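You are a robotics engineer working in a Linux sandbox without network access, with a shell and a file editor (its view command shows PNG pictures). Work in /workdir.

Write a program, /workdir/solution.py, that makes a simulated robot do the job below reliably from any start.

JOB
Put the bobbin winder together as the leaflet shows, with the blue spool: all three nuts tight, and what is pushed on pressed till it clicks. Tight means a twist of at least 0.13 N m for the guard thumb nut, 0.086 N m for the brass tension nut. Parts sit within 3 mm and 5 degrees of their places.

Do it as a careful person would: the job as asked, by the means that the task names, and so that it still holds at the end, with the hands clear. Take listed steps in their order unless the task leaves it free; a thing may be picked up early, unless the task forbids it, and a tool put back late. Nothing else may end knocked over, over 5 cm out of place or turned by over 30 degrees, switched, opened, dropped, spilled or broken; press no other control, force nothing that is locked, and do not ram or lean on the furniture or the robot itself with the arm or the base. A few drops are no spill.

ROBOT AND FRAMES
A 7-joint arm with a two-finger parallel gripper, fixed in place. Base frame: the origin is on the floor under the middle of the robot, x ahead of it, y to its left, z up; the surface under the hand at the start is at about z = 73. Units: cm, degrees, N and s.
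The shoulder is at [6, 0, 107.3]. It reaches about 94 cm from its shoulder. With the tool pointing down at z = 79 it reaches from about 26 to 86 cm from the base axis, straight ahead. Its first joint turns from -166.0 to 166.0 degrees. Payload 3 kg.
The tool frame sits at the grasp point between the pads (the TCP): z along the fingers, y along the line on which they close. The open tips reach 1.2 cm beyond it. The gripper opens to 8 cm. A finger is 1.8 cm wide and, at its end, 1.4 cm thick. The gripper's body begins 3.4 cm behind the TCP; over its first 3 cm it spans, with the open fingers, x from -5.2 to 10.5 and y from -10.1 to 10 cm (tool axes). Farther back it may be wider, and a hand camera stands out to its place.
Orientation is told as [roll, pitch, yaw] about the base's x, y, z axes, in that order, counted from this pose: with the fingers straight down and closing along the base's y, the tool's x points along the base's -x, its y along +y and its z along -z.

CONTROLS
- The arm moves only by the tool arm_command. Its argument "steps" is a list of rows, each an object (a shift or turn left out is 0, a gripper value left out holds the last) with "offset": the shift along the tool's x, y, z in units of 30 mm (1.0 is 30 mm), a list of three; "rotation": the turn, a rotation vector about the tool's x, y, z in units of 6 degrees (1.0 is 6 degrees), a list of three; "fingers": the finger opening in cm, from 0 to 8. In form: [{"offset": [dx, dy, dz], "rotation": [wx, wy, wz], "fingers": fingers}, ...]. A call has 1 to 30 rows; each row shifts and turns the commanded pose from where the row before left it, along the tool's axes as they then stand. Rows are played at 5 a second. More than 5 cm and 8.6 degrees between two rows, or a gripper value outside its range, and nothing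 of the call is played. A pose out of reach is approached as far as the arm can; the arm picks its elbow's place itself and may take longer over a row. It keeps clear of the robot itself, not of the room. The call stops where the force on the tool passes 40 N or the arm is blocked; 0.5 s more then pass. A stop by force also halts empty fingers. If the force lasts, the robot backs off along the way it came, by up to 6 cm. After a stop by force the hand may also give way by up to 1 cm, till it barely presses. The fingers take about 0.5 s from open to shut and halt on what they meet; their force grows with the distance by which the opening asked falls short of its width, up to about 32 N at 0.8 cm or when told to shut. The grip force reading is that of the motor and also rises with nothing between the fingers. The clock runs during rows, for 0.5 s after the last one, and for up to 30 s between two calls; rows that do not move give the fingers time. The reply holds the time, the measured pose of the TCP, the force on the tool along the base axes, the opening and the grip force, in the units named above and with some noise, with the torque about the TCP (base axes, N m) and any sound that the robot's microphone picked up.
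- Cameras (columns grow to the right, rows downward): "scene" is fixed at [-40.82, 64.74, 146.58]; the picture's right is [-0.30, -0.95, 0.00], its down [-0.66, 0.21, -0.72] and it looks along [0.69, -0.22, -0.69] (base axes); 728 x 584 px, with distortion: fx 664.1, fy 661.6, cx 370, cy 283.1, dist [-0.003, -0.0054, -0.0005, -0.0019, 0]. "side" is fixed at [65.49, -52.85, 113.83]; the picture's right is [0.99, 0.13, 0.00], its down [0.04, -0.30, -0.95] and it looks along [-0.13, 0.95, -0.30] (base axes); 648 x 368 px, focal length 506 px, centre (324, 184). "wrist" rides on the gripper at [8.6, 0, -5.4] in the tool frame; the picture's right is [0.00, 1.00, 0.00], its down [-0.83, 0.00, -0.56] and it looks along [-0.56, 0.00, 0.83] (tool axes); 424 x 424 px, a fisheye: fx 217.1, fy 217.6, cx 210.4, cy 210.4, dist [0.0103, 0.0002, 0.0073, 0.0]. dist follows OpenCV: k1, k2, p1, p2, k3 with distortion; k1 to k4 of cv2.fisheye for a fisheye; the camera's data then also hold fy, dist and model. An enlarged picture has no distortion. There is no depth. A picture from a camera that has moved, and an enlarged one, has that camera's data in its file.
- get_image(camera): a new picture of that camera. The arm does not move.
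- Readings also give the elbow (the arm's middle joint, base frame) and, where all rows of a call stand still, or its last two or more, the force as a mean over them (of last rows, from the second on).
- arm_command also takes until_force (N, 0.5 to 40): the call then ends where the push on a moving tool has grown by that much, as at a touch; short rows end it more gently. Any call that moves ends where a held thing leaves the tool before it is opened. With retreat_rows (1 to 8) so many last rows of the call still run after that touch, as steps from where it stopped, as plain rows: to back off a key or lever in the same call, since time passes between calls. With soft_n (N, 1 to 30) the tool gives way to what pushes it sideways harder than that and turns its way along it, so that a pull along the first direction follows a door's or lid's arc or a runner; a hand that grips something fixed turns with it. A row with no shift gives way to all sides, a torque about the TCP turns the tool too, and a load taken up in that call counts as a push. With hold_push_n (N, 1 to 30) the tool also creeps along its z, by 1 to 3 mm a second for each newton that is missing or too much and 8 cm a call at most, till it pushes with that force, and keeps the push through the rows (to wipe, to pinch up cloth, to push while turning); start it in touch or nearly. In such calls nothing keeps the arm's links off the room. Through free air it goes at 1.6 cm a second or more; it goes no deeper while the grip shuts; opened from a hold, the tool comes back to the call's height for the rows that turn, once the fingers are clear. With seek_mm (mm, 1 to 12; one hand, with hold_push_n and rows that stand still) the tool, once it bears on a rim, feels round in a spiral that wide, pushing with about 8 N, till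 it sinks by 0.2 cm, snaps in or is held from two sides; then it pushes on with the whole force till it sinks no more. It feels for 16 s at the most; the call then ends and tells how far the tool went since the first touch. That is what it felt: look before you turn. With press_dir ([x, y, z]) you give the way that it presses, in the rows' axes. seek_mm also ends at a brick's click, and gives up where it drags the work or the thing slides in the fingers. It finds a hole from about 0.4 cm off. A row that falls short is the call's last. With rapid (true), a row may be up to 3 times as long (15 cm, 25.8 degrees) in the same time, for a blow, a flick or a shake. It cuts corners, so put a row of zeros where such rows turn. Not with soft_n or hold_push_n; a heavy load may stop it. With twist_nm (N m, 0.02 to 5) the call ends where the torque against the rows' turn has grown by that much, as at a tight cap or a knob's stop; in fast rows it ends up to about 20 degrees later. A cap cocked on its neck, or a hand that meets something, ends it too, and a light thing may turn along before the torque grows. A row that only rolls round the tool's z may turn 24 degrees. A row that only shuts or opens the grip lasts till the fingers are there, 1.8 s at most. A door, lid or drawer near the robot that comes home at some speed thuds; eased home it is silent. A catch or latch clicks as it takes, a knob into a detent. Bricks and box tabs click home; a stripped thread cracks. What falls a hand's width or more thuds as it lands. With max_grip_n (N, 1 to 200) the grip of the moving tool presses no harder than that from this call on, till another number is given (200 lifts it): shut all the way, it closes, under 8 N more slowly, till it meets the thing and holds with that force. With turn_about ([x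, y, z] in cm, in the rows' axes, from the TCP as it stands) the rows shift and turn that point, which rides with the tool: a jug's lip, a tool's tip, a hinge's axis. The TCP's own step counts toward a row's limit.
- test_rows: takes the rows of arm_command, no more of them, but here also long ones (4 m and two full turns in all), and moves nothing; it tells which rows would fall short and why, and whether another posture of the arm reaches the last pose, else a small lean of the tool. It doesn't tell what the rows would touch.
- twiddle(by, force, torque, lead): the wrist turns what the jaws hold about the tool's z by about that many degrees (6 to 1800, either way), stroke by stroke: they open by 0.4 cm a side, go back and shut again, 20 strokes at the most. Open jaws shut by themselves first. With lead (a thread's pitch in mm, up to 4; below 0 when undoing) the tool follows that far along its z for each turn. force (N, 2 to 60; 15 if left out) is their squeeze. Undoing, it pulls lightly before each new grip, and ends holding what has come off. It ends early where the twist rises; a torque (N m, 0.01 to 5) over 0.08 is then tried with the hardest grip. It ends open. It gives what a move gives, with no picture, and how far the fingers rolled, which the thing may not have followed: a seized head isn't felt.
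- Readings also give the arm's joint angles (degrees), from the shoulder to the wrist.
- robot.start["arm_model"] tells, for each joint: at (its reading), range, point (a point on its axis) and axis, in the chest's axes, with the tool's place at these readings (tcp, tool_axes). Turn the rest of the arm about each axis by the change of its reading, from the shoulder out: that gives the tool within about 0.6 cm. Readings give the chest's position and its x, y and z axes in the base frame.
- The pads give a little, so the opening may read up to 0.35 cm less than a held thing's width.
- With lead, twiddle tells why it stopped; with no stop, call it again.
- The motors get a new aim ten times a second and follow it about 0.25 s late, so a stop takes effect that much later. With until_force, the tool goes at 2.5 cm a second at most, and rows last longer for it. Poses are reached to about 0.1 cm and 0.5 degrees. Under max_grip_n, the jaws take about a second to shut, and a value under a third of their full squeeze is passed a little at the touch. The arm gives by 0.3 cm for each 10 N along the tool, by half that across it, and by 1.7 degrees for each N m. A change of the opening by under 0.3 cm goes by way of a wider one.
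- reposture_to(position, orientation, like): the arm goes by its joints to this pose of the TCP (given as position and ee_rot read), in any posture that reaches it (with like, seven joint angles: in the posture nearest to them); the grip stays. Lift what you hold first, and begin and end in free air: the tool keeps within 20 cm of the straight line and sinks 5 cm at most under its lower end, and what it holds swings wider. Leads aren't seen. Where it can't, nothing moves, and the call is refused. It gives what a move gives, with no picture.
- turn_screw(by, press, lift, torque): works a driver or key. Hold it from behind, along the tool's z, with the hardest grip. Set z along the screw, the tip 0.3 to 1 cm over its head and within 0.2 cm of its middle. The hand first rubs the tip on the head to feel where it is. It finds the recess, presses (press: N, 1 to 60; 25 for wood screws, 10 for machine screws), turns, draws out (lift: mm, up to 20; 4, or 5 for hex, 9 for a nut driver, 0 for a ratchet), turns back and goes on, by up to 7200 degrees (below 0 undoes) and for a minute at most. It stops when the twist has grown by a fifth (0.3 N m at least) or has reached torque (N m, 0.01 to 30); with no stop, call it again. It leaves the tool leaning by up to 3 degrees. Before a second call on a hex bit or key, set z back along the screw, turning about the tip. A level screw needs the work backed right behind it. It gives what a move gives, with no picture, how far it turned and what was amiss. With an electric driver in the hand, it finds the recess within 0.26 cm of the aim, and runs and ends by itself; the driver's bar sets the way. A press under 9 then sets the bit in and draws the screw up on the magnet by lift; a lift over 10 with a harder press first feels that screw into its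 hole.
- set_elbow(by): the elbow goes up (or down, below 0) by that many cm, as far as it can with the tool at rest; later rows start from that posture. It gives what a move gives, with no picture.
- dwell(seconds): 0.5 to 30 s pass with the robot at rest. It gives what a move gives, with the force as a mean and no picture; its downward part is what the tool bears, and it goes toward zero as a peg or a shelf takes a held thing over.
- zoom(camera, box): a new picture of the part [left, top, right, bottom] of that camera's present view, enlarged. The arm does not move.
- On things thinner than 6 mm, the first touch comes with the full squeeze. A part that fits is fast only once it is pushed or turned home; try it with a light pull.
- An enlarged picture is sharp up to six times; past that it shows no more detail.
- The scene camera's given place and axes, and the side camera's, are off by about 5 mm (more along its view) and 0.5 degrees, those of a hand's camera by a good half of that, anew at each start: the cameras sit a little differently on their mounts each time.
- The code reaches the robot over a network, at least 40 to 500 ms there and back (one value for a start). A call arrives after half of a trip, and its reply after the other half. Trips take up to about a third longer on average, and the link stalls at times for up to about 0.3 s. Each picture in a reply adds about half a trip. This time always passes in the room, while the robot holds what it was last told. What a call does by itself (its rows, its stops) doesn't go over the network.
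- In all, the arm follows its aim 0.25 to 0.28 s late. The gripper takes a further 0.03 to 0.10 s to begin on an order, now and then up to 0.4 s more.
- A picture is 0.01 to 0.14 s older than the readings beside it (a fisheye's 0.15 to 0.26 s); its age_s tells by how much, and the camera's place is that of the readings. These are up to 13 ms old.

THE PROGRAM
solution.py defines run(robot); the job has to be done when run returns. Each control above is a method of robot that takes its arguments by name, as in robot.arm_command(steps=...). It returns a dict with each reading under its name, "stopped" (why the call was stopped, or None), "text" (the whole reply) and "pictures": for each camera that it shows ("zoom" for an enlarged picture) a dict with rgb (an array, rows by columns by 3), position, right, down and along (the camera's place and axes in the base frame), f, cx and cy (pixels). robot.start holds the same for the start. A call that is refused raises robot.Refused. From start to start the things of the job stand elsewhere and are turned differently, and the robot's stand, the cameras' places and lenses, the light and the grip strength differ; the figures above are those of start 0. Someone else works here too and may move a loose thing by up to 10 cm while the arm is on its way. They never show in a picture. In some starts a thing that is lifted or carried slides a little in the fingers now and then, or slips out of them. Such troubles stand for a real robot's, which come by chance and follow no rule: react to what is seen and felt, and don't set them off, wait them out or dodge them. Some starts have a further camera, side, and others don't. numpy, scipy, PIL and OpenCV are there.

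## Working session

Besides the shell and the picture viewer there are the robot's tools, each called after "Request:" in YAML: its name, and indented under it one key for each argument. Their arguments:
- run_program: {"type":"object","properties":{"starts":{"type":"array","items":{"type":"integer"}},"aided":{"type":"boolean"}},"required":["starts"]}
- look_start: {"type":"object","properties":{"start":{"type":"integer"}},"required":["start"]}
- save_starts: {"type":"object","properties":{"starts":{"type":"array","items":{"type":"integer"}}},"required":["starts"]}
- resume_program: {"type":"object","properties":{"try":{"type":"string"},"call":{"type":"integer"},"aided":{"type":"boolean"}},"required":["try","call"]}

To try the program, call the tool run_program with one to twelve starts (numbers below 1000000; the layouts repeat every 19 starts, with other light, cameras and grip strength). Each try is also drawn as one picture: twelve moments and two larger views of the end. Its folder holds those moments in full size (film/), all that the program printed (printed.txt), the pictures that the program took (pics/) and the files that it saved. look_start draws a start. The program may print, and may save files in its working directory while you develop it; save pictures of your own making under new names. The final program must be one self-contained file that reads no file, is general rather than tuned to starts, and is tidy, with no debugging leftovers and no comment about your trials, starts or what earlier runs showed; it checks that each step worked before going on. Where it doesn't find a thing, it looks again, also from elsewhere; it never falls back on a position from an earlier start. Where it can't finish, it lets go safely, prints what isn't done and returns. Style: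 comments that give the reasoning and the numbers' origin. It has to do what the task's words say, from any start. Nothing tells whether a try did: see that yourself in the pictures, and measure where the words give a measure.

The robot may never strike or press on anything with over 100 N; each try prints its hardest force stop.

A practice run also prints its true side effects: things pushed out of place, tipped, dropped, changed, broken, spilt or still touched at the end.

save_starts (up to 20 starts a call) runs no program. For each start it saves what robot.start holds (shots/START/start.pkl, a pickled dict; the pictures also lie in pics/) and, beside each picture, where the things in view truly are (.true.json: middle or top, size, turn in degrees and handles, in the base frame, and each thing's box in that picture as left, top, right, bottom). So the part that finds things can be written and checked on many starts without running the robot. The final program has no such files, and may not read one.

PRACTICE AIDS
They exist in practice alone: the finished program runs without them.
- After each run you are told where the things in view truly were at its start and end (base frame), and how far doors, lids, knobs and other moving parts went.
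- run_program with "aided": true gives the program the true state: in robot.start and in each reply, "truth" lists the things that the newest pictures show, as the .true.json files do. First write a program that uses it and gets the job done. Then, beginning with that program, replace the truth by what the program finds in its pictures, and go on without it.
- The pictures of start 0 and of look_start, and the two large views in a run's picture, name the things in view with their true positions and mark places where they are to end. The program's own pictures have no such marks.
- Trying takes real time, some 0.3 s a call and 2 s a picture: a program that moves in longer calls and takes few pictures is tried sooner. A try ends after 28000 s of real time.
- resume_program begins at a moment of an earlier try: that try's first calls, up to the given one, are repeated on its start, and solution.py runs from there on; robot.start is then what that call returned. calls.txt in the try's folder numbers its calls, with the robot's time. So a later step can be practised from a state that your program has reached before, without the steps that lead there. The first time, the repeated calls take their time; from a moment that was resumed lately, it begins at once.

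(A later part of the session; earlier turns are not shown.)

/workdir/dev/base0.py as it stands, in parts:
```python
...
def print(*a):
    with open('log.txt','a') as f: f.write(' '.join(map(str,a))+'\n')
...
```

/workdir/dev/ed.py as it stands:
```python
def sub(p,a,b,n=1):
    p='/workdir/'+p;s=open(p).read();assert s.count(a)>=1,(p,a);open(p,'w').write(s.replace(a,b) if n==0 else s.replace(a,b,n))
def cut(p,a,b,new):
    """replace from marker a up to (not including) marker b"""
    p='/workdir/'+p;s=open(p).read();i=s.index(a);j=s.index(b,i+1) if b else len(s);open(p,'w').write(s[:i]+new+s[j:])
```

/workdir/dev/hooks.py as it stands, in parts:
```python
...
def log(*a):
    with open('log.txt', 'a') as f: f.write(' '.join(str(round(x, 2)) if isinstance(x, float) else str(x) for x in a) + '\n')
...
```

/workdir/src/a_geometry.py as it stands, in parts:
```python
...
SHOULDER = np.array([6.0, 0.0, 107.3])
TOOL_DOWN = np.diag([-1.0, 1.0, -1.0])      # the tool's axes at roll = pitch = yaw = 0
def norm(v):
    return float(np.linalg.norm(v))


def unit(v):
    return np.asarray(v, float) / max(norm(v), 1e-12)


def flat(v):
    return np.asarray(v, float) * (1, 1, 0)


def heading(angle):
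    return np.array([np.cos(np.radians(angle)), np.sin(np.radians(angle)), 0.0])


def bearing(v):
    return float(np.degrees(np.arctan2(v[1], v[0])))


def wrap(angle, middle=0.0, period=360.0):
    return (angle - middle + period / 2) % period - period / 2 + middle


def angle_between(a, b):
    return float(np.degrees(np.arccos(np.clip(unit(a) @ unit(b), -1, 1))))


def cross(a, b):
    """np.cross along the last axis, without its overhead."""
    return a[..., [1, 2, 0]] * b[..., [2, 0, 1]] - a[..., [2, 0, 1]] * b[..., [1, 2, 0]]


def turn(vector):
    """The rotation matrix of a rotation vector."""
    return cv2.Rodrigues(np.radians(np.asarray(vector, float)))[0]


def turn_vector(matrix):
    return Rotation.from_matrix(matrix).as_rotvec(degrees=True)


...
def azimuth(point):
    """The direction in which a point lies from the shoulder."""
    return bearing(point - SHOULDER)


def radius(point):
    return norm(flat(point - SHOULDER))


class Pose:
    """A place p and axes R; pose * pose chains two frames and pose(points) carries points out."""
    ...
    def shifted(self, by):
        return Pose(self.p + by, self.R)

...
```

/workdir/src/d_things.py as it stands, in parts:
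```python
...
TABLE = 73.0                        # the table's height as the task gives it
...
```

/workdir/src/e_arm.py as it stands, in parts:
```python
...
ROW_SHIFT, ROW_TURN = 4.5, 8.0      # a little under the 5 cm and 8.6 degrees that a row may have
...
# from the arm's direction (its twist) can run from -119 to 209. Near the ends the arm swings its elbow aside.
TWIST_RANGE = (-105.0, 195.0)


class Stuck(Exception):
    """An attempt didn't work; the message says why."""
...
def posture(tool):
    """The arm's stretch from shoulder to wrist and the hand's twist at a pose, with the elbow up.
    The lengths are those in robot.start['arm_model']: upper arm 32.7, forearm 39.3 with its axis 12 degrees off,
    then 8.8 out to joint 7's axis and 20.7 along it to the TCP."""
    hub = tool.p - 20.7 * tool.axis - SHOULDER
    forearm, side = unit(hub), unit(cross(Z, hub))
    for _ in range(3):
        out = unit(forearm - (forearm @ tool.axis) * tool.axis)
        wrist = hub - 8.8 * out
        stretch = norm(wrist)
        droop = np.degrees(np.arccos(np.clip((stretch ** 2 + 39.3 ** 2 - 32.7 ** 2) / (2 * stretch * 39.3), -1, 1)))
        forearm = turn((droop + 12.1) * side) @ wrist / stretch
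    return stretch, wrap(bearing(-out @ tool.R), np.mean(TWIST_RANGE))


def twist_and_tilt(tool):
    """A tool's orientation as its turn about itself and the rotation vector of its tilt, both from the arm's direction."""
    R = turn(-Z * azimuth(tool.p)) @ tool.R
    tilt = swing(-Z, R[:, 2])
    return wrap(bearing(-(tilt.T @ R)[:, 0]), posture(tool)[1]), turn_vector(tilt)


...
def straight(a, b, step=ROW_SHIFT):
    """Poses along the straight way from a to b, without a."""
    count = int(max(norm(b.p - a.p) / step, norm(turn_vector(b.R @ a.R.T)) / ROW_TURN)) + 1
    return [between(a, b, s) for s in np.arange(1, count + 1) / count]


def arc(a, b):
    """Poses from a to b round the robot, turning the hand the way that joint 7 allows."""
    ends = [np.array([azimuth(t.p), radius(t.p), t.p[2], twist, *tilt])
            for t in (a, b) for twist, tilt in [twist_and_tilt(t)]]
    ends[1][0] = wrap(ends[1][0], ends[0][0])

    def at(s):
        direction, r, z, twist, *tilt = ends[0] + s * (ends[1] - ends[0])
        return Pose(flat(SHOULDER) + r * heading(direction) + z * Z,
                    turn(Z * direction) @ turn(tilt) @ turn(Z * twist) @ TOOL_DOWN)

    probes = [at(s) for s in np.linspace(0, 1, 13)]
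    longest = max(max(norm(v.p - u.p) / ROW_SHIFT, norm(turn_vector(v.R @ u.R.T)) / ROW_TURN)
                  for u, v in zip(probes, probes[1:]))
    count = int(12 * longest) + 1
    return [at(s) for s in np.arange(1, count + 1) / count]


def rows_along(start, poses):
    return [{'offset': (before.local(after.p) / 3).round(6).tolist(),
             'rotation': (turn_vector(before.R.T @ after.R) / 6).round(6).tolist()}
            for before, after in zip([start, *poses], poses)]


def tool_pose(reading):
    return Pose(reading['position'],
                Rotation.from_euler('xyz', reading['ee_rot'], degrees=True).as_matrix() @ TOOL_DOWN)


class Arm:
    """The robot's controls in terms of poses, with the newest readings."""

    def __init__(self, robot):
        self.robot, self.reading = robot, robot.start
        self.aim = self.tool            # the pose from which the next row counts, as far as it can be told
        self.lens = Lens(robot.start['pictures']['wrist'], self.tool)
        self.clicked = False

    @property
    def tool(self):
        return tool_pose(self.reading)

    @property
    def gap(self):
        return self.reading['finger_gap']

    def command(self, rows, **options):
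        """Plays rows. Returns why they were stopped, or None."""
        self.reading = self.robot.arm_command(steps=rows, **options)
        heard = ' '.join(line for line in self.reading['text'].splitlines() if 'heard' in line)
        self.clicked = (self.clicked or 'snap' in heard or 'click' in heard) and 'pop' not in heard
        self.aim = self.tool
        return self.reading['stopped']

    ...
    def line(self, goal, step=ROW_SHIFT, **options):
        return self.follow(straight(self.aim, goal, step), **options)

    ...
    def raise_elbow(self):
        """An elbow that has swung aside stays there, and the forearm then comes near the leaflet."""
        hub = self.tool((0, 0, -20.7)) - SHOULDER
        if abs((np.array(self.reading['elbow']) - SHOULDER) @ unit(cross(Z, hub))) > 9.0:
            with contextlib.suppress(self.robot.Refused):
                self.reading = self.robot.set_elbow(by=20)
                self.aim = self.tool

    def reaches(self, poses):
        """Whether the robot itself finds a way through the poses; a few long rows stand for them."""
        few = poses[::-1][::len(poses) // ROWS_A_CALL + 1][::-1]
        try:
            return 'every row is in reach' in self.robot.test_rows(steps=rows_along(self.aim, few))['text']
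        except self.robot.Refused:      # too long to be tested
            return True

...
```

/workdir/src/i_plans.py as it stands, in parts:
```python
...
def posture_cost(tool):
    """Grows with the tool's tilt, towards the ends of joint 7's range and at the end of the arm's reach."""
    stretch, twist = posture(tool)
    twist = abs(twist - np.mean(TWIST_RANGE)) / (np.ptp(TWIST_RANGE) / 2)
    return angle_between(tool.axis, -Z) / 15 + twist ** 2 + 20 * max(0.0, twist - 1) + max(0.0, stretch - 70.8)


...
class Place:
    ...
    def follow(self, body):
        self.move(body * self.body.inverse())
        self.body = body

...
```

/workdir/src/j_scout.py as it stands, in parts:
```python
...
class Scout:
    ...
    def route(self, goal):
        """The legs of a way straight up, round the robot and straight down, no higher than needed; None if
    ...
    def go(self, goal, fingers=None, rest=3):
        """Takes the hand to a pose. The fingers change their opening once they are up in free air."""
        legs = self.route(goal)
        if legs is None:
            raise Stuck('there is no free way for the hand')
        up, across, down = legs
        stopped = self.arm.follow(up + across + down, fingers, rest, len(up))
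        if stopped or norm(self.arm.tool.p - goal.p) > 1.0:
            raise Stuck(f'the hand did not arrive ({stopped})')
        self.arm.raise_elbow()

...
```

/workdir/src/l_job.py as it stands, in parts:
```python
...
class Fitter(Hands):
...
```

```bash
cd /workdir; cat dev/ed.py; grep -n "posture(" src/*.py | grep -v "^src/e_arm"; cat > /tmp/e1.py <<'E'
exec(open('/workdir/dev/ed.py').read())
p='src/e_arm.py'
sub(p,'''    """The arm's stretch from shoulder to wrist and the hand's twist at a pose, with the elbow up.
    The lengths''','''    """With the elbow up: the arm's stretch from shoulder to wrist, the hand's twist and the wrist's downward bend.
    The lengths''')
sub(p,'''    return stretch, wrap(bearing(-out @ tool.R), np.mean(TWIST_RANGE))
''','''    bend = bearing((forearm @ tool.axis, cross(forearm, tool.axis) @ side))
    return stretch, wrap(bearing(-out @ tool.R), np.mean(TWIST_RANGE)), bend
''')
cut(p,'def arc(a, b):','def rows_along','''def arc(a, b):
    """Poses from a to b round the robot, turning the hand the way that joint 7 allows. A wrist that is nearly
    straight may come out on its far side when the tilt changes, so it is bent back the way it came."""
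    def way(first, last):
        def at(s):
            direction, r, z, twist, *tilt = first + s * (last - first)
            return Pose(flat(SHOULDER) + r * heading(direction) + z * Z,
                        turn(Z * direction) @ turn(tilt) @ turn(Z * twist) @ TOOL_DOWN)

        probes = [at(s) for s in np.linspace(0, 1, 13)]
        longest = max(max(norm(v.p - u.p) / ROW_SHIFT, norm(turn_vector(v.R @ u.R.T)) / ROW_TURN)
                      for u, v in zip(probes, probes[1:]))
        count = int(12 * longest) + 1
        return [at(s) for s in np.arange(1, count + 1) / count]

    start, end = [np.array([azimuth(t.p), radius(t.p), t.p[2], twist, *tilt])
                  for t in (a, b) for twist, tilt in [twist_and_tilt(t)]]
    end[0] = wrap(end[0], start[0])
    poses = way(start, end)
    if norm(end[4:] - start[4:]) < 15 or min(posture(pose)[2] for pose in [a, *poses]) > STRAIGHT_WRIST:
        return poses
    upright = [np.array([stop[0], min(stop[1], 68.0), *stop[2:4], 0, 0, 0]) for stop in (start, end)]
    return way(start, upright[0]) + way(*upright) + way(upright[1], end)


''')
sub(p,'''TWIST_RANGE = (-105.0, 195.0)
''','''TWIST_RANGE = (-105.0, 195.0)
STRAIGHT_WRIST = 15.0               # bent by less than this, the wrist makes joints 5 and 7 spin
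''')
sub(p,'''        self.reading = self.robot.arm_command(steps=rows, **options)
        heard''','''        try:
            self.reading = self.robot.arm_command(steps=rows, **options)
        except self.robot.Refused as why:       # the rows before fell short, so the next pose is too far
            raise Stuck(f'the arm could not go on ({why})') from None
        heard''')
sub(p,'''    def command(self, rows, **options):''','''    @property
    def strained(self):
        """Whether the wrist is far from its usual posture, in which joint 5 reads about 0 and joint 6 about 50."""
        return abs(self.reading['joint angles'][4]) > 75 or self.reading['joint angles'][5] < STRAIGHT_WRIST

    def command(self, rows, **options):''')
sub(p,'''@ unit(cross(Z, hub))) > 9.0:''','''@ unit(cross(Z, hub))) > 9.0 and not self.strained:''')
sub(p,'''    def reaches(self, poses):''','''    def unwind(self):
        """Takes up the usual posture again. The hand swings wide on the way, so that is done high over the leaflet."""
        direction = azimuth(self.tool.p)
        high = flat(SHOULDER) + 45 * heading(direction) + Z * (TABLE + 45)
        for point in (flat(self.aim.p) + Z * (TABLE + 28), high):
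            self.line(Pose(point, self.aim.R))
        with contextlib.suppress(self.robot.Refused):
            self.reading = self.robot.reposture_to(position=high.tolist(), orientation=[0.0, 0.0, float(direction)],
                                                   like=[float(direction), 0.0, 0.0, 110.0, 0.0, 70.0, 0.0])
            self.aim = self.tool

    def reaches(self, poses):''')
p='src/j_scout.py'
sub(p,'''        legs = self.route(goal)
        if legs is None:
            raise Stuck('there is no free way for the hand')
''','''        legs = self.route(goal)
        if legs and self.arm.strained and not self.arm.reaches(sum(legs, [])):
            log('NOTE unwind', self.arm.reading['joint angles'])
            self.arm.unwind()
            legs = self.route(goal)
        if legs is None:
            raise Stuck('there is no free way for the hand')
''')
p='src/i_plans.py'
sub(p,'''    """Grows with the tool's tilt, towards the ends of joint 7's range and at the end of the arm's reach."""
    stretch, twist = posture(tool)''','''    """Grows with the tool's tilt, towards the ends of joint 7's range and of the reach, and as the wrist gets straight."""
    stretch, twist, bend = posture(tool)''')
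sub(p,'''    return angle_between(tool.axis, -Z) / 15 + twist ** 2 + 20 * max(0.0, twist - 1) + max(0.0, stretch - 70.8)''',
'''    return (angle_between(tool.axis, -Z) / 15 + twist ** 2 + 20 * max(0.0, twist - 1) + max(0.0, stretch - 70.8)
            + max(0.0, STRAIGHT_WRIST + 5 - bend) / 8)''')
E
python3 /tmp/e1.py; grep -n "def bearing" -A4 src/a_geometry.py; grep -n "def radius" -A4 src/a_geometry.py
cat > /tmp/exp.py <<'E'

def run(robot):
    f = Fitter(robot); arm = f.arm
    def P(p, rpy): return tool_pose(dict(position=p, ee_rot=rpy))
    def show(tag):
        r = arm.reading; print(tag, r['position'], r['ee_rot'], r['joint angles'], 'bend %.0f' % posture(arm.tool)[2], [l[:150] for l in r['text'].split('\n') if 'reach' in l])
    def go(goal, z):
        up, over = arm.aim.shifted(Z * max(0, z - arm.aim.p[2])), goal.shifted(Z * max(0, z - goal.p[2]))
        arm.follow(straight(arm.aim, up) + arc(up, over) + straight(over, goal), rest=1)
    def tour():
        go(P([53.31, 18.16, 78.58], [-0.4, 28.7, 160.2]), 90); show('pick')
        go(P([37.43, 45.11, 85.44], [0.2, -61.8, 101.4]), 85.5); show('there')
    tour()
    go(P([37.3, 45.69, 90.21], [0.0, 0.0, 90.1]), 90); show('upright')
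    global STRAIGHT_WRIST
    STRAIGHT_WRIST = -500
    tour()
    STRAIGHT_WRIST = 15
    goal = P([37.3, 45.69, 90.21], [0.0, 0.0, 90.1])
    print('strained', arm.strained, 'reaches', arm.reaches(arc(arm.aim, goal)))
    c0 = Arm.command
    def c(self, rows, **o):
        s = c0(self, rows, **o); show('  cmd %d' % len(rows)); return s
    Arm.command = c
    arm.unwind(); show('unwound'); print(arm.reading['text'])
    go(goal, 90); show('upright')
E
dev/build.sh dev/hooks.py /tmp/exp.py
```

```text
def sub(p,a,b,n=1):
    p='/workdir/'+p;s=open(p).read();assert s.count(a)>=1,(p,a);open(p,'w').write(s.replace(a,b) if n==0 else s.replace(a,b,n))
def cut(p,a,b,new):
    """replace from marker a up to (not including) marker b"""
    p='/workdir/'+p;s=open(p).read();i=s.index(a);j=s.index(b,i+1) if b else len(s);open(p,'w').write(s[:i]+new+s[j:])
src/i_plans.py:67:    stretch, twist = posture(tool)
38:def bearing(v):
39-    return float(np.degrees(np.arctan2(v[1], v[0])))
40-
41-
42-def wrap(angle, middle=0.0, period=360.0):
77:def radius(point):
78-    return norm(flat(point - SHOULDER))
79-
80-
81-class Pose:
2653 solution.py
```

Request:
run_program:
  starts: [108]
  aided: true

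```text
start 108: the program ran to its end; ended at 41 s after 11 calls; force stops 0; side effects: none; picture: runs/027_start108/film.png
truly, at the start (base frame, cm): bobbin winder body middle [39.2, 50.1, 77.1], turned -34.0 degrees; drive wheel middle [64.4, 15.4, 75.7], turned -72.0 degrees; wheel guard middle [52.3, 29.7, 74.7], turned -146.0 degrees; tension disc middle [14.4, 53.2, 74.8], turned -45.0 degrees; tension disc middle [10.1, 57.5, 74.8], turned -45.0 degrees; tension spring middle [35.0, 76.3, 73.7], turned 85.0 degrees; felt pad middle [14.0, 67.0, 74.8], turned -45.0 degrees; tall blue spool middle [1.6, 70.3, 76.4], turned 15.0 degrees; motor pulley middle [58.8, 23.3, 74.4], turned -121.0 degrees; guard thumb nut middle [78.5, 33.7, 73.6], turned 27.0 degrees; guard thumb nut middle [22.3, 46.2, 73.6], turned -88.0 degrees; empty bobbin middle [29.8, 34.1, 73.5], turned -61.0 degrees; speed knob middle [57.1, 9.8, 74.7], turned 121.0 degrees; thread guide post middle [54.0, 15.5, 74.4], turned -109.0 degrees; brass tension nut middle [-2.4, 74.6, 73.6], turned 2.0 degrees; spool pin middle [20.4, 60.7, 78.6], turned -45.0 degrees
truly, at the end (base frame, cm): bobbin winder body middle [39.2, 50.1, 77.1], turned -34.0 degrees; drive wheel middle [64.4, 15.4, 75.7], turned -72.0 degrees; wheel guard middle [52.3, 29.7, 74.7], turned -146.0 degrees; tension disc middle [14.4, 53.2, 74.8], turned -45.0 degrees; tension disc middle [10.1, 57.5, 74.8], turned -45.0 degrees; tension spring middle [35.0, 76.3, 73.7], turned 85.0 degrees; felt pad middle [14.0, 67.0, 74.8], turned -45.0 degrees; tall blue spool middle [1.6, 70.3, 76.4], turned 15.0 degrees; motor pulley middle [58.8, 23.3, 74.4], turned -121.0 degrees; guard thumb nut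 middle [78.5, 33.7, 73.6], turned 27.0 degrees; guard thumb nut middle [22.3, 46.2, 73.6], turned -88.0 degrees; empty bobbin middle [29.8, 34.1, 73.5], turned -61.0 degrees; speed knob middle [57.1, 9.8, 74.7], turned 121.0 degrees; thread guide post middle [54.0, 15.5, 74.4], turned -109.0 degrees; brass tension nut middle [-2.4, 74.6, 73.6], turned 2.0 degrees; spool pin middle [20.4, 60.7, 78.6], turned -45.0 degrees
pick [53.26, 18.16, 78.5] [-0.4, 28.6, 160.2] [48.3, 29.6, -30.6, 132.5, -91.4, 4.5, -45.8] bend -5 []
there [37.53, 45.15, 85.37] [-0.2, -61.7, 101.6] [-25.9, 67.0, 75.7, 133.4, 72.6, -2.8, -154.0] bend -14 []
upright [37.33, 45.72, 90.18] [-0.1, 0.0, 90.0] [37.8, 15.8, 17.8, 126.1, -7.8, 39.0, -29.0] bend 39 []
pick [53.36, 18.28, 78.53] [-0.7, 28.7, 160.2] [22.8, 25.7, -4.4, 132.8, -96.9, 15.2, -47.2] bend -5 []
there [37.39, 45.16, 85.37] [0.2, -61.9, 101.4] [-18.6, 68.6, 51.8, 117.3, -123.4, -17.7, 30.9] bend -14 []
strained True reaches False
  cmd 4 [37.39, 45.14, 101.0] [0.5, -61.6, 101.0] [-19.3, 41.4, 58.0, 119.4, -122.0, -29.7, 53.6] bend 1 []
  cmd 5 [32.23, 37.79, 116.12] [-0.1, -62.3, 101.1] [-53.3, 43.4, 104.3, 122.1, -163.2, -32.7, 108.0] bend 22 ['out of reach, approached as far as the arm can: row 5 (row 5: joint 5, 6 at its end (1 is at the shoulder); short by 2.1 cm and 1.0 degrees)']
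unwound [31.68, 36.96, 118.04] [-0.2, 0.0, 55.4] [52.5, -20.1, 2.4, 123.8, 0.6, 76.3, -0.8] bend 76 []
t: 38.4
position: [31.68, 36.96, 118.04]
ee_rot: [-0.2, 0.0, 55.4]
ft_force: [1.2, 0.1, 0.2]
wrist_torque: [0.0, -0.03, -0.01]
finger_gap: 8.02
grip_force: 0.0
joint angles: [52.5, -20.1, 2.4, 123.8, 0.6, 76.3, -0.8]
elbow: [3.62, -2.35, 139.87]
chest position: [-0.01, -0.01, 107.29]
chest axes: [[1.0, 0.0, 0.0], [0.0, 1.0, 0.0], [0.0, 0.0, 1.0]]
  cmd 10 [37.16, 45.66, 90.12] [-0.1, -0.1, 89.9] [52.3, 14.9, 3.4, 126.7, -1.4, 38.4, -33.2] bend 38 []
upright [37.16, 45.66, 90.12] [-0.1, -0.1, 89.9] [52.3, 14.9, 3.4, 126.7, -1.4, 38.4, -33.2] bend 38 []
```

```bash
cd /workdir; cat runs/027*/printed.txt | head -60
```

```text
pick [53.26, 18.16, 78.5] [-0.4, 28.6, 160.2] [48.3, 29.6, -30.6, 132.5, -91.4, 4.5, -45.8] bend -5 []
there [37.53, 45.15, 85.37] [-0.2, -61.7, 101.6] [-25.9, 67.0, 75.7, 133.4, 72.6, -2.8, -154.0] bend -14 []
upright [37.33, 45.72, 90.18] [-0.1, 0.0, 90.0] [37.8, 15.8, 17.8, 126.1, -7.8, 39.0, -29.0] bend 39 []
pick [53.36, 18.28, 78.53] [-0.7, 28.7, 160.2] [22.8, 25.7, -4.4, 132.8, -96.9, 15.2, -47.2] bend -5 []
there [37.39, 45.16, 85.37] [0.2, -61.9, 101.4] [-18.6, 68.6, 51.8, 117.3, -123.4, -17.7, 30.9] bend -14 []
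strained True reaches False
  cmd 4 [37.39, 45.14, 101.0] [0.5, -61.6, 101.0] [-19.3, 41.4, 58.0, 119.4, -122.0, -29.7, 53.6] bend 1 []
  cmd 5 [32.23, 37.79, 116.12] [-0.1, -62.3, 101.1] [-53.3, 43.4, 104.3, 122.1, -163.2, -32.7, 108.0] bend 22 ['out of reach, approached as far as the arm can: row 5 (row 5: joint 5, 6 at its end (1 is at the shoulder); short by 2.1 cm and 1.0 degrees)']
unwound [31.68, 36.96, 118.04] [-0.2, 0.0, 55.4] [52.5, -20.1, 2.4, 123.8, 0.6, 76.3, -0.8] bend 76 []
t: 38.4
position: [31.68, 36.96, 118.04]
ee_rot: [-0.2, 0.0, 55.4]
ft_force: [1.2, 0.1, 0.2]
wrist_torque: [0.0, -0.03, -0.01]
finger_gap: 8.02
grip_force: 0.0
joint angles: [52.5, -20.1, 2.4, 123.8, 0.6, 76.3, -0.8]
elbow: [3.62, -2.35, 139.87]
chest position: [-0.01, -0.01, 107.29]
chest axes: [[1.0, 0.0, 0.0], [0.0, 1.0, 0.0], [0.0, 0.0, 1.0]]
  cmd 10 [37.16, 45.66, 90.12] [-0.1, -0.1, 89.9] [52.3, 14.9, 3.4, 126.7, -1.4, 38.4, -33.2] bend 38 []
upright [37.16, 45.66, 90.12] [-0.1, -0.1, 89.9] [52.3, 14.9, 3.4, 126.7, -1.4, 38.4, -33.2] bend 38 []
```

```bash
cd /workdir; cat dev/dropper.py; cat dev/digest.py; grep -v "^   #" runs/025_start112/log.txt | awk '/STEP 8/,/STEP 11/' | cut -c1-200
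```

```text
# ---- drop injection (development only) ----
_rng = np.random.default_rng(int(os.getcwd().split('start')[-1]) + 1000)
_drops = collections.Counter()
_go0 = Scout.go
def _go(self, goal, fingers=None, rest=3):
    th = self.held
    if th is not None and _drops[th] < 1 and id(th) not in _spared:
        if _rng.random() < DROP_P.get(th.kind.name, 0.35):
            legs = self.route(goal)
            if legs:
                poses = legs[0] + legs[1] + legs[2]
                k = int(_rng.integers(1, len(poses)))
                _drops[th] += 1
                self.arm.follow(poses[:k + 3], self.arm.gap + 1.5, 0, max(0, k - 1))
                self.arm.follow([], 0.0, rest=3)
                log('NOTE injected drop', th.kind.name, poses[k].p, 'body frame', self.room.body.local(poses[k].p), 'gap', self.arm.gap)
                raise Stuck('injected drop')
        _spared.add(id(th))
    return _go0(self, goal, fingers, rest)
_spared = set(); DROP_P = {"thumb nut": .45, "brass nut": .6, "speed knob": .5, "spool cap": .6, "tension disc": .4}
Scout.go = _go
_do0 = Fitter.do
def _do(self, step):
    try:
        _do0(self, step)
    except Stuck as why:
        log('NOTE FAILED STEP', step.kind.name, why); print('FAILED', step.kind.name, why)
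        thing = next(t for t in self.room.loose if t.kind is step.kind and (t.lost or sum(u.kind is step.kind and u.lost for u in self.room.loose) == 0))
        thing.pose = self.room.body * step.seat; self.room.fix(thing, step)
        if step.kind.name in ('drive wheel', 'spool pin', 'wheel guard', 'motor pulley', 'felt pad', 'blue spool'): raise
Fitter.do = _do
import sys,re,glob,numpy as np
def nums(s): return [float(x) for x in re.findall(r'-?\d+\.?\d*(?:e-?\d+)?',s)]
for d in sorted(glob.glob('/workdir/runs/%s*'%sys.argv[1])):
    L=open(d+'/log.txt').read().split('\n');print('==',d.split('/')[-1]);step='';out=[];last=''
    def say(t):
        global last
        print('  ',('[%s]'%step) if step!=last else '   ',t[:230]);last=step
    for l in L:
        w=l.split(' ')[0];n=nums(l)
        if 'STUCK injected' in l or 'THREAD injected' in l: pass
        elif w=='STEP': step=' '.join(l.split(' t ')[0].split(' ')[1:])
        elif w in('STUCK','THREAD','RECOGNISE','NOTE'): say(l)
        elif w=='REVIEW' and 'None' not in l and n[-1]<.3: say(l)
        elif w=='MOVE' and not l.endswith('None'): say(re.sub(r'np\.\w+|\.\d{3,}','',l))
        elif w=='TIGHTEN' and (np.median(n[-3:])<.17 or len(n)>12 or max(n)>.36): say(l)
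        elif w=='MEASURE' and (n[-1]<.5 or np.linalg.norm(n[-4:-1])>.35): say(l)
        elif w=='HOLD' and (n[-1]<.55 or np.linalg.norm(n[-7:-4])>.25 or np.linalg.norm(n[-4:-1])>3.5): say(l)
        elif w=='GUIDE' and (n[-2]<.4 or n[-1]<25 or np.linalg.norm(n[:3])>.15): say(l)
        elif w=='BODY' and (n[-2]<.5 or n[-1]<150 or np.linalg.norm(n[:3])>.2 or abs(n[3])>.4): say(l)
        elif w=='SEAT' and (n[-1]<.6 or abs(n[-3])>.13 or np.linalg.norm(n[-5:-3])>.2): say(l)
        elif l.startswith('   #'):
            if 'seek_mm' in l: say('SEEK '+l[l.rfind('gap'):])
            elif 'test False' in l: pass
            elif re.search(r'left the tool|leaves|thud|crack|pop|blocked|passed its limit|falls short|slip',l): say(l.split('mv')[0].strip()+' '+l[l.find('F ['):])
    print('   end:',step,'|',[l for l in L if l.startswith('   #') and 't=' in l][-1].split('mv')[0].strip(),open(d+'/printed.txt').read()[-400:].strip() if glob.glob(d+'/printed.txt') else 'RUNNING')
STEP 8 tension disc call 524 t 965.0 cpu 112.63
MOVE tension disc [24.95 56.79 74.71] tilt 0.6 yaw -43.0 r 59.87 (0.0, 0.4) (False, np.int64(195), 0, 0, 0, 0) None
MEASURE tension disc [24.94 56.81 74.67] tilt 0.0 yaw -43.0 moved [-0.01  0.01 -0.04] 0.94
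MEASURE tension disc [24.94 56.82 74.67] tilt 0.0 yaw -43.0 moved [-0.    0.01  0.  ] 0.96
GRIP tension disc 2.34 2.6 45.0 miss [-0.08 -0.01  0.08] [ 0.06 -0.01  0.  ]
NOTE injected drop tension disc [24.88 56.79 82.57] body frame [-22.13 -16.24   5.3 ] gap 0.0
THREAD injected drop
STUCK injected drop
BODY [ 0.   -0.01  0.  ] 0.01 0.78 778
REVIEW tension disc 0.77
REVIEW brass nut 0.74
REVIEW spool pin 0.68
REVIEW felt pad 0.61
SEED [25.13 57.16 74.07] 1.7 [('tension disc', 0.84, 0)]
SEED [31.13 63.46 74.07] 0.9 [('tension disc', 0.55, 38)]
MOVE tension disc [25.01 56.81 74.62] tilt 0.3 yaw -45.5 r 59.91 (0.0, 0.4) (False, np.int64(195), 0, 0, 0, 0) None
MEASURE tension disc [24.99 56.79 74.67] tilt 0.0 yaw -45.5 moved [-0.02 -0.03  0.04] 0.95
MEASURE tension disc [24.98 56.83 74.67] tilt 0.0 yaw -45.5 moved [-0.01  0.04 -0.  ] 0.94
GRIP tension disc 2.38 2.6 44.6 miss [-0.14  0.08 -0.01] [0.   0.01 0.  ]
BODY [-0.06 -0.    0.  ] 0.03 0.76 414
GUIDE [ 0.05  0.03 -0.  ] 0.77 177
HOLD tension disc [-0.02 -0.01 -0.08] [-2.64  0.14 -0.  ] 0.94
MISS [0.01 0.04 0.  ]
SLIDE 0.05
SEAT tension disc [ 0.   -0.02  0.03] 0.0 0.91
STEP 9 tension disc call 576 t 1048.1 cpu 116.2
MOVE tension disc [20.72 61.02 74.67] tilt 0.6 yaw -43.6 r 62.77 (0.0, 0.4) (False, np.int64(225), 0, 0, 0, 0) None
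MEASURE tension disc [20.69 61.   74.67] tilt 0.0 yaw -43.6 moved [-0.02 -0.02 -0.  ] 0.92
MEASURE tension disc [20.66 61.04 74.67] tilt 0.0 yaw -43.6 moved [-0.03  0.04  0.  ] 0.96
GRIP tension disc 2.46 2.6 45.4 miss [ 0.   -0.05 -0.07] [0.   0.   0.01]
NOTE injected drop tension disc [44.96 56.5  87.57] body frame [-5.97 -4.23 10.3 ] gap 0.01
THREAD injected drop
STUCK injected drop
BODY [ 0.06 -0.01 -0.  ] -0.02 0.77 793
NOTE close tension disc [45.   56.5  78.23] tilt 5.9 yaw -39.2 [0.68, 0.43]
MOVE tension disc [45.   56.5  78.23] tilt 5.9 yaw -39.2 r 68.65 (0.0, 0.4) (True, np.int64(150), 0, 0, 0, 0) [40.62 50.31 73.1 ] tilt 5.9 yaw 57.9
MEASURE tension disc [45.05 56.51 78.1 ] tilt 0.7 yaw -39.1 moved [ 0.04  0.02 -0.13] 0.86
MEASURE tension disc [45.03 56.49 78.16] tilt 1.0 yaw -39.1 moved [-0.02 -0.02  0.06] 0.88
GRIP tension disc 2.38 2.6 44.8 miss [-0.01  0.07  0.02] [-0.02  0.01 -0.01]
STUCK the tension disc cannot be brought to its place as it is held
BODY [0.02 0.01 0.  ] -0.03 0.75 795
NOTE close tension disc [45.07 56.55 78.57] tilt 1.3 yaw -37.4 [0.33, 0.23]
REVIEW brass nut 0.69
REVIEW spool pin 0.66
SEED [52.72 56.62 79.67] 0.7 []
SEED [56.62 53.32 79.67] 0.8 []
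SEED [40.62 49.95 74.07] 1.6 [('tension disc', 0.81, 0)]
SEED [27.42 53.55 74.07] 3.0 [('tension disc', 0.13, 58)]
SEED [25.32 56.85 74.07] 0.6 [('tension disc', 0.08, 84)]
SEED [31.62 63.75 74.07] 1.5 [('tension disc', 0.48, 43)]
SEED [36.42 61.35 74.07] 2.3 [('tension disc', 0.69, 0)]
SEED [41.82 68.25 74.07] 3.2 [('tension disc', 0.33, 95)]
MOVE tension disc [40.65 50.34 73.03] tilt 0.4 yaw 89.8 r 61.11 (0.0, 0.4) (False, np.int64(165), 0, 0, 0, 0) None
MEASURE tension disc [40.59 50.32 73.07] tilt 0.0 yaw 89.8 moved [-0.06 -0.02  0.04] 0.94
MEASURE tension disc [40.61 50.36 73.07] tilt 0.0 yaw 89.8 moved [0.02 0.04 0.  ] 0.95
GRIP tension disc 2.48 2.6 44.1 miss [ 0.12 -0.02 -0.06] [-0.1  0.   0. ]
BODY [-0.04 -0.02  0.  ] 0.1 0.72 460
GUIDE [-0.01  0.01  0.  ] 0.82 113
HOLD tension disc [ 0.    0.04 -0.02] [ 0.37  0.07 -0.  ] 0.91
MISS [-0.03 -0.01  0.05]
SLIDE -0.25
SEAT tension disc [ 0.01 -0.02 -0.18] 0.0 0.61
STEP 10 spring call 672 t 1223.6 cpu 136.09
MOVE spring [23.34 76.39 73.87] tilt 0.4 yaw 89.7 r 78.34 (0.0, 1.4) (False, np.int64(285), 0, 0, 0, 0) None
MEASURE spring [23.31 76.33 73.87] tilt 0.0 yaw 89.7 moved [-0.03 -0.06 -0.  ] 0.81
MEASURE spring [23.31 76.32 73.87] tilt 0.0 yaw 89.7 moved [ 0.   -0.01  0.  ] 0.91
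GRIP spring 1.4 1.5 45.1 miss [-0.09 -0.07  0.04] [ 0.   -0.01  0.01]
NOTE injected drop spring [23.22 76.29 87.57] body frame [-35.29  -1.67  10.3 ] gap 0.0
THREAD injected drop
STUCK injected drop
BODY [0.02 0.   0.  ] -0.07 0.76 839
REVIEW spool pin 0.71
REVIEW felt pad 0.61
REVIEW blue spool 0.82
REVIEW spool cap 0.86
REVIEW green spool 0.74
SEED [23.35 76.63 74.07] 1.3 [('spring', 0.84, 0)]
SEED [36.85 62.23 74.07] 1.6 [('spring', 0.47, 34)]
MOVE spring [23.47 76.43 73.81] tilt 0.5 yaw 91.1 r 78.41 (0.0, 1.4) (False, np.int64(285), 0, 0, 0, 0) None
MEASURE spring [23.48 76.37 73.87] tilt 0.0 yaw 91.1 moved [ 0.   -0.07  0.05] 0.83
MEASURE spring [23.45 76.37 73.87] tilt 0.0 yaw 91.1 moved [-0.02  0.01  0.  ] 0.91
GRIP spring 1.39 1.5 44.5 miss [0.06 0.13 0.09] [ 0.01  0.01 -0.08]
BODY [-0.04 -0.   -0.  ] 0.03 0.74 537
GUIDE [ 0.02  0.07 -0.  ] 0.78 89
HOLD spring [-0.21  0.02  0.09] [ 0.31 19.58 -0.  ] 0.67
MISS [-0.05 -0.01  0.18]
SLIDE 2.33
PUSH 4.0 1.62
SLIDE 1.58
PUSH 4.0 1.58
SEAT spring [0.   0.03 0.  ] 0.0 0.53
STEP 11 brass nut call 727 t 1319.0 cpu 139.43
```

```bash
cd /workdir; cat src/h_parts.py
```

```text
# ----------------------------------------------------------------------------------------------
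# Telling the parts apart.
# ----------------------------------------------------------------------------------------------

# Tints counted from the table's. A colour has a second, paler entry where the light glares on it.
PALETTE = [('grey', -0.8, 0.1), ('grey', -0.42, 0.12), ('grey', -0.15, 0.05), ('grey', 0.15, -0.05),
           ('red', 0.7, 1.1), ('red', 0.35, 0.7), ('brass', 0.9, -0.65), ('brass', 0.1, -0.42),
           ('teal', -1.25, -0.6), ('teal', -0.85, -0.25), ('green', -0.55, -0.95), ('blue', -1.1, 0.62)]


def colour_shares(tint):
    nearest = np.linalg.norm(tint[:, None] - np.array([entry[1:] for entry in PALETTE]), axis=2).argmin(1)
    shares = collections.Counter()
    for entry, count in zip(PALETTE, np.bincount(nearest, minlength=len(PALETTE))):
        shares[entry[0]] += count / max(len(tint), 1)
    return shares


def grown(mask, pixels):
    return np.uint8(cv2.distanceTransform(1 - mask, cv2.DIST_L2, 3) <= max(pixels, 1.0))


class Evidence:
    """A view, and which of its pixels are still to be accounted for by some part. `floor` tells what
    lies behind each pixel: 0 for wood, 1 and 2 for the winder's decks, -1 for anything else."""

    def __init__(self, view, room, skip=()):
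        self.view, self.foreign = view, view.foreign.copy()
        view.blockers = room.solids(skip)
        rows, columns = view.rgb.shape[:2]
        pixels = np.stack(np.meshgrid(np.arange(columns), np.arange(rows)), -1)
        ground = view.on_plane(pixels, room.level)
        self.floor = np.int8(room.on_table(ground, 0.5) & ~room.under_leaflet(ground)) - 1
        self.open = ~self.mask(BODY, room.body)
        for number, (deck, size, fittings) in enumerate(room.decks(), 1):
            face = within(deck, size, view.on_plane(pixels, deck.p[2]), -0.4)
            taken = self.mask(fittings, room.body)
            self.open &= ~taken
            face &= ~taken
            if face.sum() > 200:
                self.open[face], self.floor[face], self.foreign[face] = True, number, view.foreign_to(face)[face]
        self.open &= grown(view.silhouette(finger_shape(view.gap), view.tool), 0.4 * view.scale(view.tool.p)) == 0
        for shape, pose in room.solids([*skip, BODY, *BOARDS, *room.mounted]):
            self.cover(shape, pose)

    def mask(self, shape, pose):
        if self.view.camera.local(pose(shape.middle))[2] < 1.0:
            return np.zeros(self.floor.shape, bool)
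        return grown(self.view.silhouette(shape, pose), min(0.3 * self.view.scale(pose(shape.middle)), 8)) > 0

    def cover(self, shape, pose):
        self.open &= ~self.mask(shape, pose)

    def unexplained(self, floors=(0, 1, 2)):
        return np.where(self.open & np.isin(self.floor, floors), self.foreign, np.float32(np.nan))


class Chip:
    """A small, coarse window of a view round a spot, in which many guesses can be tried quickly."""
    SCALE = 7.0     # pixels to the cm

    def __init__(self, item, spot, half):
        self.view, side = item.view, 2 * round(half * self.SCALE)
        self.zoom = self.SCALE / self.view.scale(spot)
        self.corner = self.view.project(spot) - side / 2 / self.zoom
        signed = cv2.GaussianBlur(np.nan_to_num(item.unexplained() - 0.5), (0, 0), 0.4 / self.zoom)
        matrix = np.column_stack([np.eye(2) * self.zoom, (0.5 - self.corner) * self.zoom - 0.5])
        self.signed = cv2.warpAffine(signed, matrix, (side, side))

    def response(self, shape, pose, shifts):
        """For level shifts of a pose, how much less like wood its silhouette is than a ring round it."""
        inner = self.view.silhouette(shape, pose, self.corner, self.signed.shape, self.zoom)
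        wider = grown(inner, 0.3 * self.SCALE)
        if not 0 < inner.sum() < wider.sum():
            return np.zeros(shifts.shape[:2], np.float32)
        x, y, width, height = cv2.boundingRect(wider)
        kernel = inner / np.float32(inner.sum()) - (wider - inner) / np.float32((wider - inner).sum())
        middle = pose(shape.middle)
        moved = (self.view.project(middle + shifts) - self.view.project(middle)) * self.zoom
        pad = int(np.abs(moved).max()) + 1
        around = np.pad(self.signed, pad)[y:y + height + 2 * pad, x:x + width + 2 * pad]
        scores = cv2.matchTemplate(around, kernel[y:y + height, x:x + width], cv2.TM_CCORR)
        return cv2.remap(scores, np.float32(moved + pad), None, cv2.INTER_LINEAR)


def slide(chips, shape, pose, slack):
    """The pose within `slack` of the given one whose silhouette does best, with its score."""
    ticks = np.linspace(-slack, slack, 21)
    shifts = np.stack([*np.meshgrid(ticks, ticks), np.zeros((len(ticks),) * 2)], -1)
    scores = sum(chip.response(shape, pose, shifts) for chip in chips) / len(chips)
    cell = np.unravel_index(scores.argmax(), scores.shape)
    return float(scores[cell]), pose.shifted(shifts[cell])


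def sharpest(views, point):
    return [view for view in views if view.scale(point) > max(other.scale(point) for other in views) / 2]


def likeness(evidence, kind, pose):
    """How well a part at a pose accounts for the pictures, up to 1: by its silhouette against the wood,
    by its edges and by its colour. None if too little of it would be in sight."""
    cover, spill, tints_seen, shades, best_share, sight = [], [], [], [], 0.0, 0.0
    for item in evidence:
        view = item.view
        inner = view.silhouette(kind.shape, pose)
        shown = (inner > 0) & item.open
        if shown.sum() < max(0.3 * inner.sum(), 12):
            continue
        sight = max(sight, shown.sum() / inner.sum())
        width = 2 * round(0.25 * view.scale(pose.p)) + 1
        ring = cv2.dilate(inner, np.ones((width, width))) > inner
        cover.append(item.foreign[shown])
        spill.append(item.foreign[ring & item.open & (item.floor >= 0)])
        shades.append(view.shade[shown].mean())
        tints_seen.append(view.tint[shown][::max(1, shown.sum() // 200)])
        best_share = max(best_share, colour_shares(tints_seen[-1])[kind.colour])
    if sight < 0.4:
        return None
    spill = np.concatenate(spill)
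    silhouette = np.concatenate(cover).mean() - spill.sum() / max(len(spill), 1)
    shares, shade = colour_shares(np.vstack(tints_seen)), np.mean(shades)
    wrong = 1 - sum(shares[colour] for colour in {'grey', kind.colour})
    flaws = wrong + 0.3 * max(0.0, 1 - best_share / 0.1) + max(0.0, kind.shades[0] - shade, shade - kind.shades[1])
    edges = agreement(sharpest([item.view for item in evidence], pose.p), kind.shape, pose)[0]
    return 0.4 * silhouette + 0.6 * edges - flaws


@functools.cache
def toppling(shape):
    """For each whole degree of tilt, the tilt at which a round part comes to rest when it is let go there."""
    z0, z1, r0, r1 = shape.pieces[:, 2:].T
    z = np.concatenate([z0, z1]) - np.average((z0 + z1) / 2, weights=(z1 - z0) * (r0 + r1) ** 2)
    angles = np.radians(np.arange(181))[:, None]
    heights = (np.concatenate([r0, r1]) * np.sin(angles) - z * np.cos(angles)).max(1)      # of its centre of mass
    lower = np.array([min(range(max(tilt - 4, 0), min(tilt + 5, 181)), key=heights.__getitem__) for tilt in range(181)])
    for _ in range(8):
        lower = lower[lower]
    return lower


def resting_tilts(shape):
    if len(shape.boxes):
        return [0, 180]
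    return sorted({0} | {tilt for tilt, count in collections.Counter(toppling(shape).tolist()).items() if count > 12})


TIPPINGS = np.array([turn(slope * heading(a)) for slope in (0, 3, 5, 7, 10, 14, 19, 25, 32) for a in range(0, 360, 15)])


def settled(room, shape, pose):
    """Tips an upright part the way that brings its middle lowest, as when one side is up on a board's edge."""
    middle = pose(shape.middle)
    rim = pose(shape.points[::len(shape.points) // 80 + 1]) - middle
    points = flat(middle) + rim @ TIPPINGS.transpose(0, 2, 1)
    heights = (room.ground(points) - points[..., 2]).max(1)
    R = TIPPINGS[heights.argmin()] @ pose.R
    return Pose(flat(middle) + Z * heights.min() - R @ shape.middle, R)


def guesses(room, kind, spot, eye, propped):
    """The ways in which a part could rest where the eye sees a spot: by itself, or `propped` up by something."""
    shape, poses, tilts = kind.shape, [], resting_tilts(kind.shape)
    if propped:
        tilts = [12, 25] if kind.symmetry == 1 else [tilt for tilt in range(20, 170, 15) if shape.squat or 50 < tilt < 130]
    around = np.clip(shape.radius, 1.5, 2.0) * np.array([heading(a) for a in range(0, 360, 45)])
    for tilt, spin in itertools.product(tilts, (0, 90) if kind.symmetry == 1 and propped else (90,)):
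        if kind.reversible and tilt > 100:
            continue
        turns = (8 if kind.symmetry == 1 else 1) if tilt % 180 == 0 else 8 if kind.reversible and tilt == 90 else 16
        for yaw in np.arange(turns) * 22.5:
            pose = Pose((0, 0, 0), turn(Z * yaw) @ turn(Y * tilt) @ turn(Z * spin))
            pose = pose.shifted(flat(spot - pose(shape.middle)) - Z * shape.lowest(pose))
            # A tall part shows beyond its foot.
            nearer = flat(eye - spot) * (pose(shape.middle)[2] - 0.7) / (eye[2] - spot[2])
            for by in [0 * X] + [nearer] * int(norm(nearer) > 0.8):
                poses += [pose.shifted(by + Z * z) for z in np.unique(room.ground(spot + by + around)) if abs(z - spot[2]) < 2.6]
                if tilt == 0 and shape.squat:
                    tipped = [settled(room, shape, pose.shifted(by + more)) for more in [0 * X, *around[::2] / 3]]
                    poses += [pose for pose in tipped if pose.tilt > 1]
    return poses + [perch for perch in room.perches(kind) + room.pins(kind) if norm(flat(perch.p - spot)) < 3.0]


def at_rest(shape, pose):
    return any(abs(pose.tilt - tilt) <= 2 for tilt in resting_tilts(shape))


def oddness(room, kind, pose):
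    """What speaks against a pose: a squat part seldom leaves its foot, and none floats, sinks into the
    ground or stands where a peg or socket does."""
    if any(norm(perch.p - pose.p) < 0.5 for perch in room.perches(kind) + room.pins(kind)):
        return 0.0
    points = pose(kind.shape.points)
    gap = (points[:, 2] - room.ground(points)).min()
    cores = np.array([flat(perch.p) + Z * (room.level + BOARD_HEIGHT + 0.3) for perch in room.perches()])
    taken = kind.shape.distance(pose.local(cores)).min() < 0.2
    return 0.12 * (kind.shape.squat and pose.tilt > 45) + 0.4 * np.clip(abs(gap) - 0.25, 0, 0.6) + 0.25 * taken


def spins(kind, pose):
    """The poses that a part's outline hardly tells from this one, but its edges do: the post's eye any way
    round; the guard end for end, and slid by as much as takes its large hole for the same."""
    if kind.symmetry == 1:
        return [pose.shifted(pose.R[:, 0] * slid).turned(pose.axis * by) for by in (0, 180) for slid in (0, -1, 1, -2, 2)]
    return [pose.turned(pose.axis * by) for by in range(0, 180, 30 if kind.symmetry else 180)]


def recognise(evidence, room, kinds, spot):
    """For the kinds of part that could be at a spot: {kind: (likeness, pose)}."""
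    evidence = [item for item in evidence if item.view.inside(item.view.project(spot), 3)]
    if not evidence:
        return {}
    views, chips = [item.view for item in evidence], [Chip(item, spot, 10.0) for item in evidence]
    eye = np.mean([view.camera.p for view in views], 0)
    results = {}

    def offer(kind, pose, handicap=0.0):
        pose = fit(views, kind.shape, pose, SETTLING if at_rest(kind.shape, pose) else LEANING, 0.3)
        pose = fit(sharpest(views, spot), kind.shape, pose, RESTING, 0.12)      # far views may be 1 mm off
        mark = (likeness(evidence, kind, pose) or 0.0) - oddness(room, kind, pose) - handicap
        if mark > results.get(kind, (0.0,))[0]:
            results[kind] = mark, pose

    def search(propped, most):
        slid = [(*slide(chips, kind.shape, pose, 2.0), kind) for kind in kinds
                for pose in guesses(room, kind, spot, eye, propped)]
        least, tried = max([0.15] + [score - 0.3 for score, _, _ in slid]), collections.defaultdict(list)
        for _, pose, kind in sorted(((score - oddness(room, kind, pose), pose, kind) for score, pose, kind in slid
                                     if score > least), key=lambda guess: -guess[0]):
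            shape = kind.shape
            if len(tried[kind]) == most or any(norm(pose.p - other.p) < 0.35 + 0.2 * shape.size
                                               and angle_between(pose.axis, other.axis) < (4 if pose.tilt < 20 else 25)
                                               for other in tried[kind]):
                continue
            tried[kind].append(pose)
            if kind.symmetry == 1 or 45 < pose.tilt < 135:      # a long outline needs a finer yaw than the guesses have
                pose = max((slide(chips, shape, pose.turned(Z * yaw, pose(shape.middle)), 0.8)
                            for yaw in np.arange(-12, 13, 3)), key=lambda slid: slid[0])[1]
            for way in spins(kind, pose):
                offer(kind, way, 0.04 * propped)

    search(False, 3 if len(kinds) > 2 else 8)
    for kind in sorted(results, key=lambda kind: -results[kind][0])[:2]:
        if results[kind][0] < 0.65:     # it may have been caught by the edge of its shadow
            pose = results[kind][1]
            for by in (X, -X, Y, -Y):
                offer(kind, pose.shifted(by * min(0.6, 0.2 * kind.shape.size)))
    if len(kinds) <= 2 and all(mark < 0.65 for mark, _ in results.values()):
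        search(True, 8)
    return results


SETTLING, LEANING = (1.0, 1.0, 0.03, 1.0, 1.0, 20.0), (1.0, 1.0, 0.1, 10.0, 10.0, 20.0)


def seeds(evidence, room, middle, half):
    """Where the pictures show something that no known thing accounts for: (spot, extent) of each patch."""
    views, patches = [item.view for item in evidence], []
    floors = [(Plan(views, middle, half), room.level + 1.0)]
    floors += [(Plan(views, deck.p, 16.0), deck.p[2] + 0.5) for deck, _, _ in room.decks()]
    for floor, (plan, z) in enumerate(floors):
        layer = plan.draw([item.unexplained([floor]) for item in evidence], z, 0.0)
        # Fill the parts' bores, then wipe out the thin shadows along the boards' edges.
        layer = cv2.morphologyEx(layer, cv2.MORPH_CLOSE, np.ones((3, 3)))
        layer = cv2.morphologyEx(layer, cv2.MORPH_OPEN, cv2.getStructuringElement(cv2.MORPH_CROSS, (3, 3)))
        layer = cv2.GaussianBlur(layer, (0, 0), 1.0)
        count, labels = cv2.connectedComponents(np.uint8(layer > 0.3))
        depth = cv2.GaussianBlur(cv2.distanceTransform(np.uint8(labels > 0), cv2.DIST_L2, 5), (0, 0), 1.0)
        for label in range(1, count):
            inside = labels == label
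            points, weights = plan.points[inside], depth[inside]
            if layer[inside].sum() * CELL ** 2 > 0.45:      # half of what the spring, the smallest part, covers
                spot = points[weights > 0.9 * weights.max()]
                spot = spot[np.linalg.norm(spot - spot.mean(0), axis=1).argmin()]
                patches.append((spot + Z * z, np.linalg.norm(points - spot, axis=1).max()))
    return patches


SEEN = 0.45         # the agreement or likeness of a part that is where it is thought to be; bare wood gives about 0.15
LIKELY = 0.35       # the likeness of one that is partly hidden, but now and then of a board's edge too
```

```bash
cd /workdir; cat dev/show.py; grep -n "" runs/025_start112/log.txt | awk '/STEP 9/,/STEP 10/' | grep -E "look|GRIP|STUCK|NOTE|SEAT|left the|thud" | cut -c1-160 | head -60
```

```text
# usage: show.py RUN n1 n2 ... -> /tmp/a.png
import sys,pickle,cv2,numpy as np
from PIL import Image
ims=[]
for a in sys.argv[2:]:
    d=pickle.load(open('/workdir/runs/%s/v/%04d.pkl'%(sys.argv[1],int(a)),'rb'));im=cv2.imdecode(d['rgb'],1);im=cv2.resize(im,(424,424))
    cv2.putText(im,a+' '+d['tag'],(4,16),0,.55,(255,255,0),1);ims.append(im)
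while len(ims)>3 and len(ims)%3: ims.append(0*ims[0])
Image.fromarray(np.vstack([np.hstack(ims[i:i+3]) for i in range(0,len(ims),3)])).save('/tmp/a.png')
779:   #580 look pick [20.72 61.02 74.87] 2.3
783:   #583 look pick [20.69 61.   74.87] 2.3
789:GRIP tension disc 2.46 2.6 45.4 miss [ 0.   -0.05 -0.07] [0.   0.   0.01]
792:   #590 t=1068 mv {'steps': 14} f=3.96 [45.13, 56.72, 87.96] [0.3, 0.4, 97.6] F [0.2, 0.1, -0.3] gap 3.98 0.2 ['mean force: [0.79, -0.12, -0.12]', 'heard: t
794:NOTE injected drop tension disc [44.96 56.5  87.57] body frame [-5.97 -4.23 10.3 ] gap 0.01
796:STUCK injected drop
800:   #595 look body [52.27 56.23 77.27] 9.0
803:   #597 look close [45.01 56.53 80.06] 3.21
805:   #599 look close [45.01 56.53 80.06] 3.21
806:NOTE close tension disc [45.   56.5  78.23] tilt 5.9 yaw -39.2 [0.68, 0.43]
811:   #603 look pick [45.02 56.51 78.43] 2.3
815:   #606 look pick [45.05 56.52 78.3 ] 2.3
821:GRIP tension disc 2.38 2.6 44.8 miss [-0.01  0.07  0.02] [-0.02  0.01 -0.01]
823:STUCK the tension disc cannot be brought to its place as it is held
833:   #621 look body [52.33 56.23 77.27] 9.0
836:   #623 look close [45.03 56.55 80.06] 3.21
838:   #625 look close [45.03 56.55 80.06] 3.21
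839:NOTE close tension disc [45.07 56.55 78.57] tilt 1.3 yaw -37.4 [0.33, 0.23]
841:   #627 look find [40.62 50.25 73.07] 15.0
843:   #629 look find [40.62 50.25 73.07] 15.0
847:   #631 look seed [52.72 56.62 79.67] 3.5
850:   #633 look seed [56.62 53.32 79.67] 3.5
853:   #635 look seed [40.62 49.95 74.07] 3.62
856:   #637 look seed [27.42 53.55 74.07] 4.97
859:   #639 look seed [25.32 56.85 74.07] 3.5
862:   #641 look seed [31.62 63.75 74.07] 3.53
865:   #643 look seed [36.42 61.35 74.07] 4.28
868:   #645 look seed [41.82 68.25 74.07] 5.19
874:   #649 look pick [40.65 50.34 73.23] 2.3
878:   #652 look pick [40.59 50.32 73.27] 2.3
886:GRIP tension disc 2.48 2.6 44.1 miss [ 0.12 -0.02 -0.06] [-0.1  0.   0. ]
890:   #662 look body [45.03 56.55 78.45] 9.0
893:   #664 look guide [44.99 56.52 80.77] 2.5
895:   #665 look hold [45.   56.69 83.58] 1.9
905:   #672 look seat [44.98 56.53 78.65] 2.5
906:SEAT tension disc [ 0.01 -0.02 -0.18] 0.0 0.61
```

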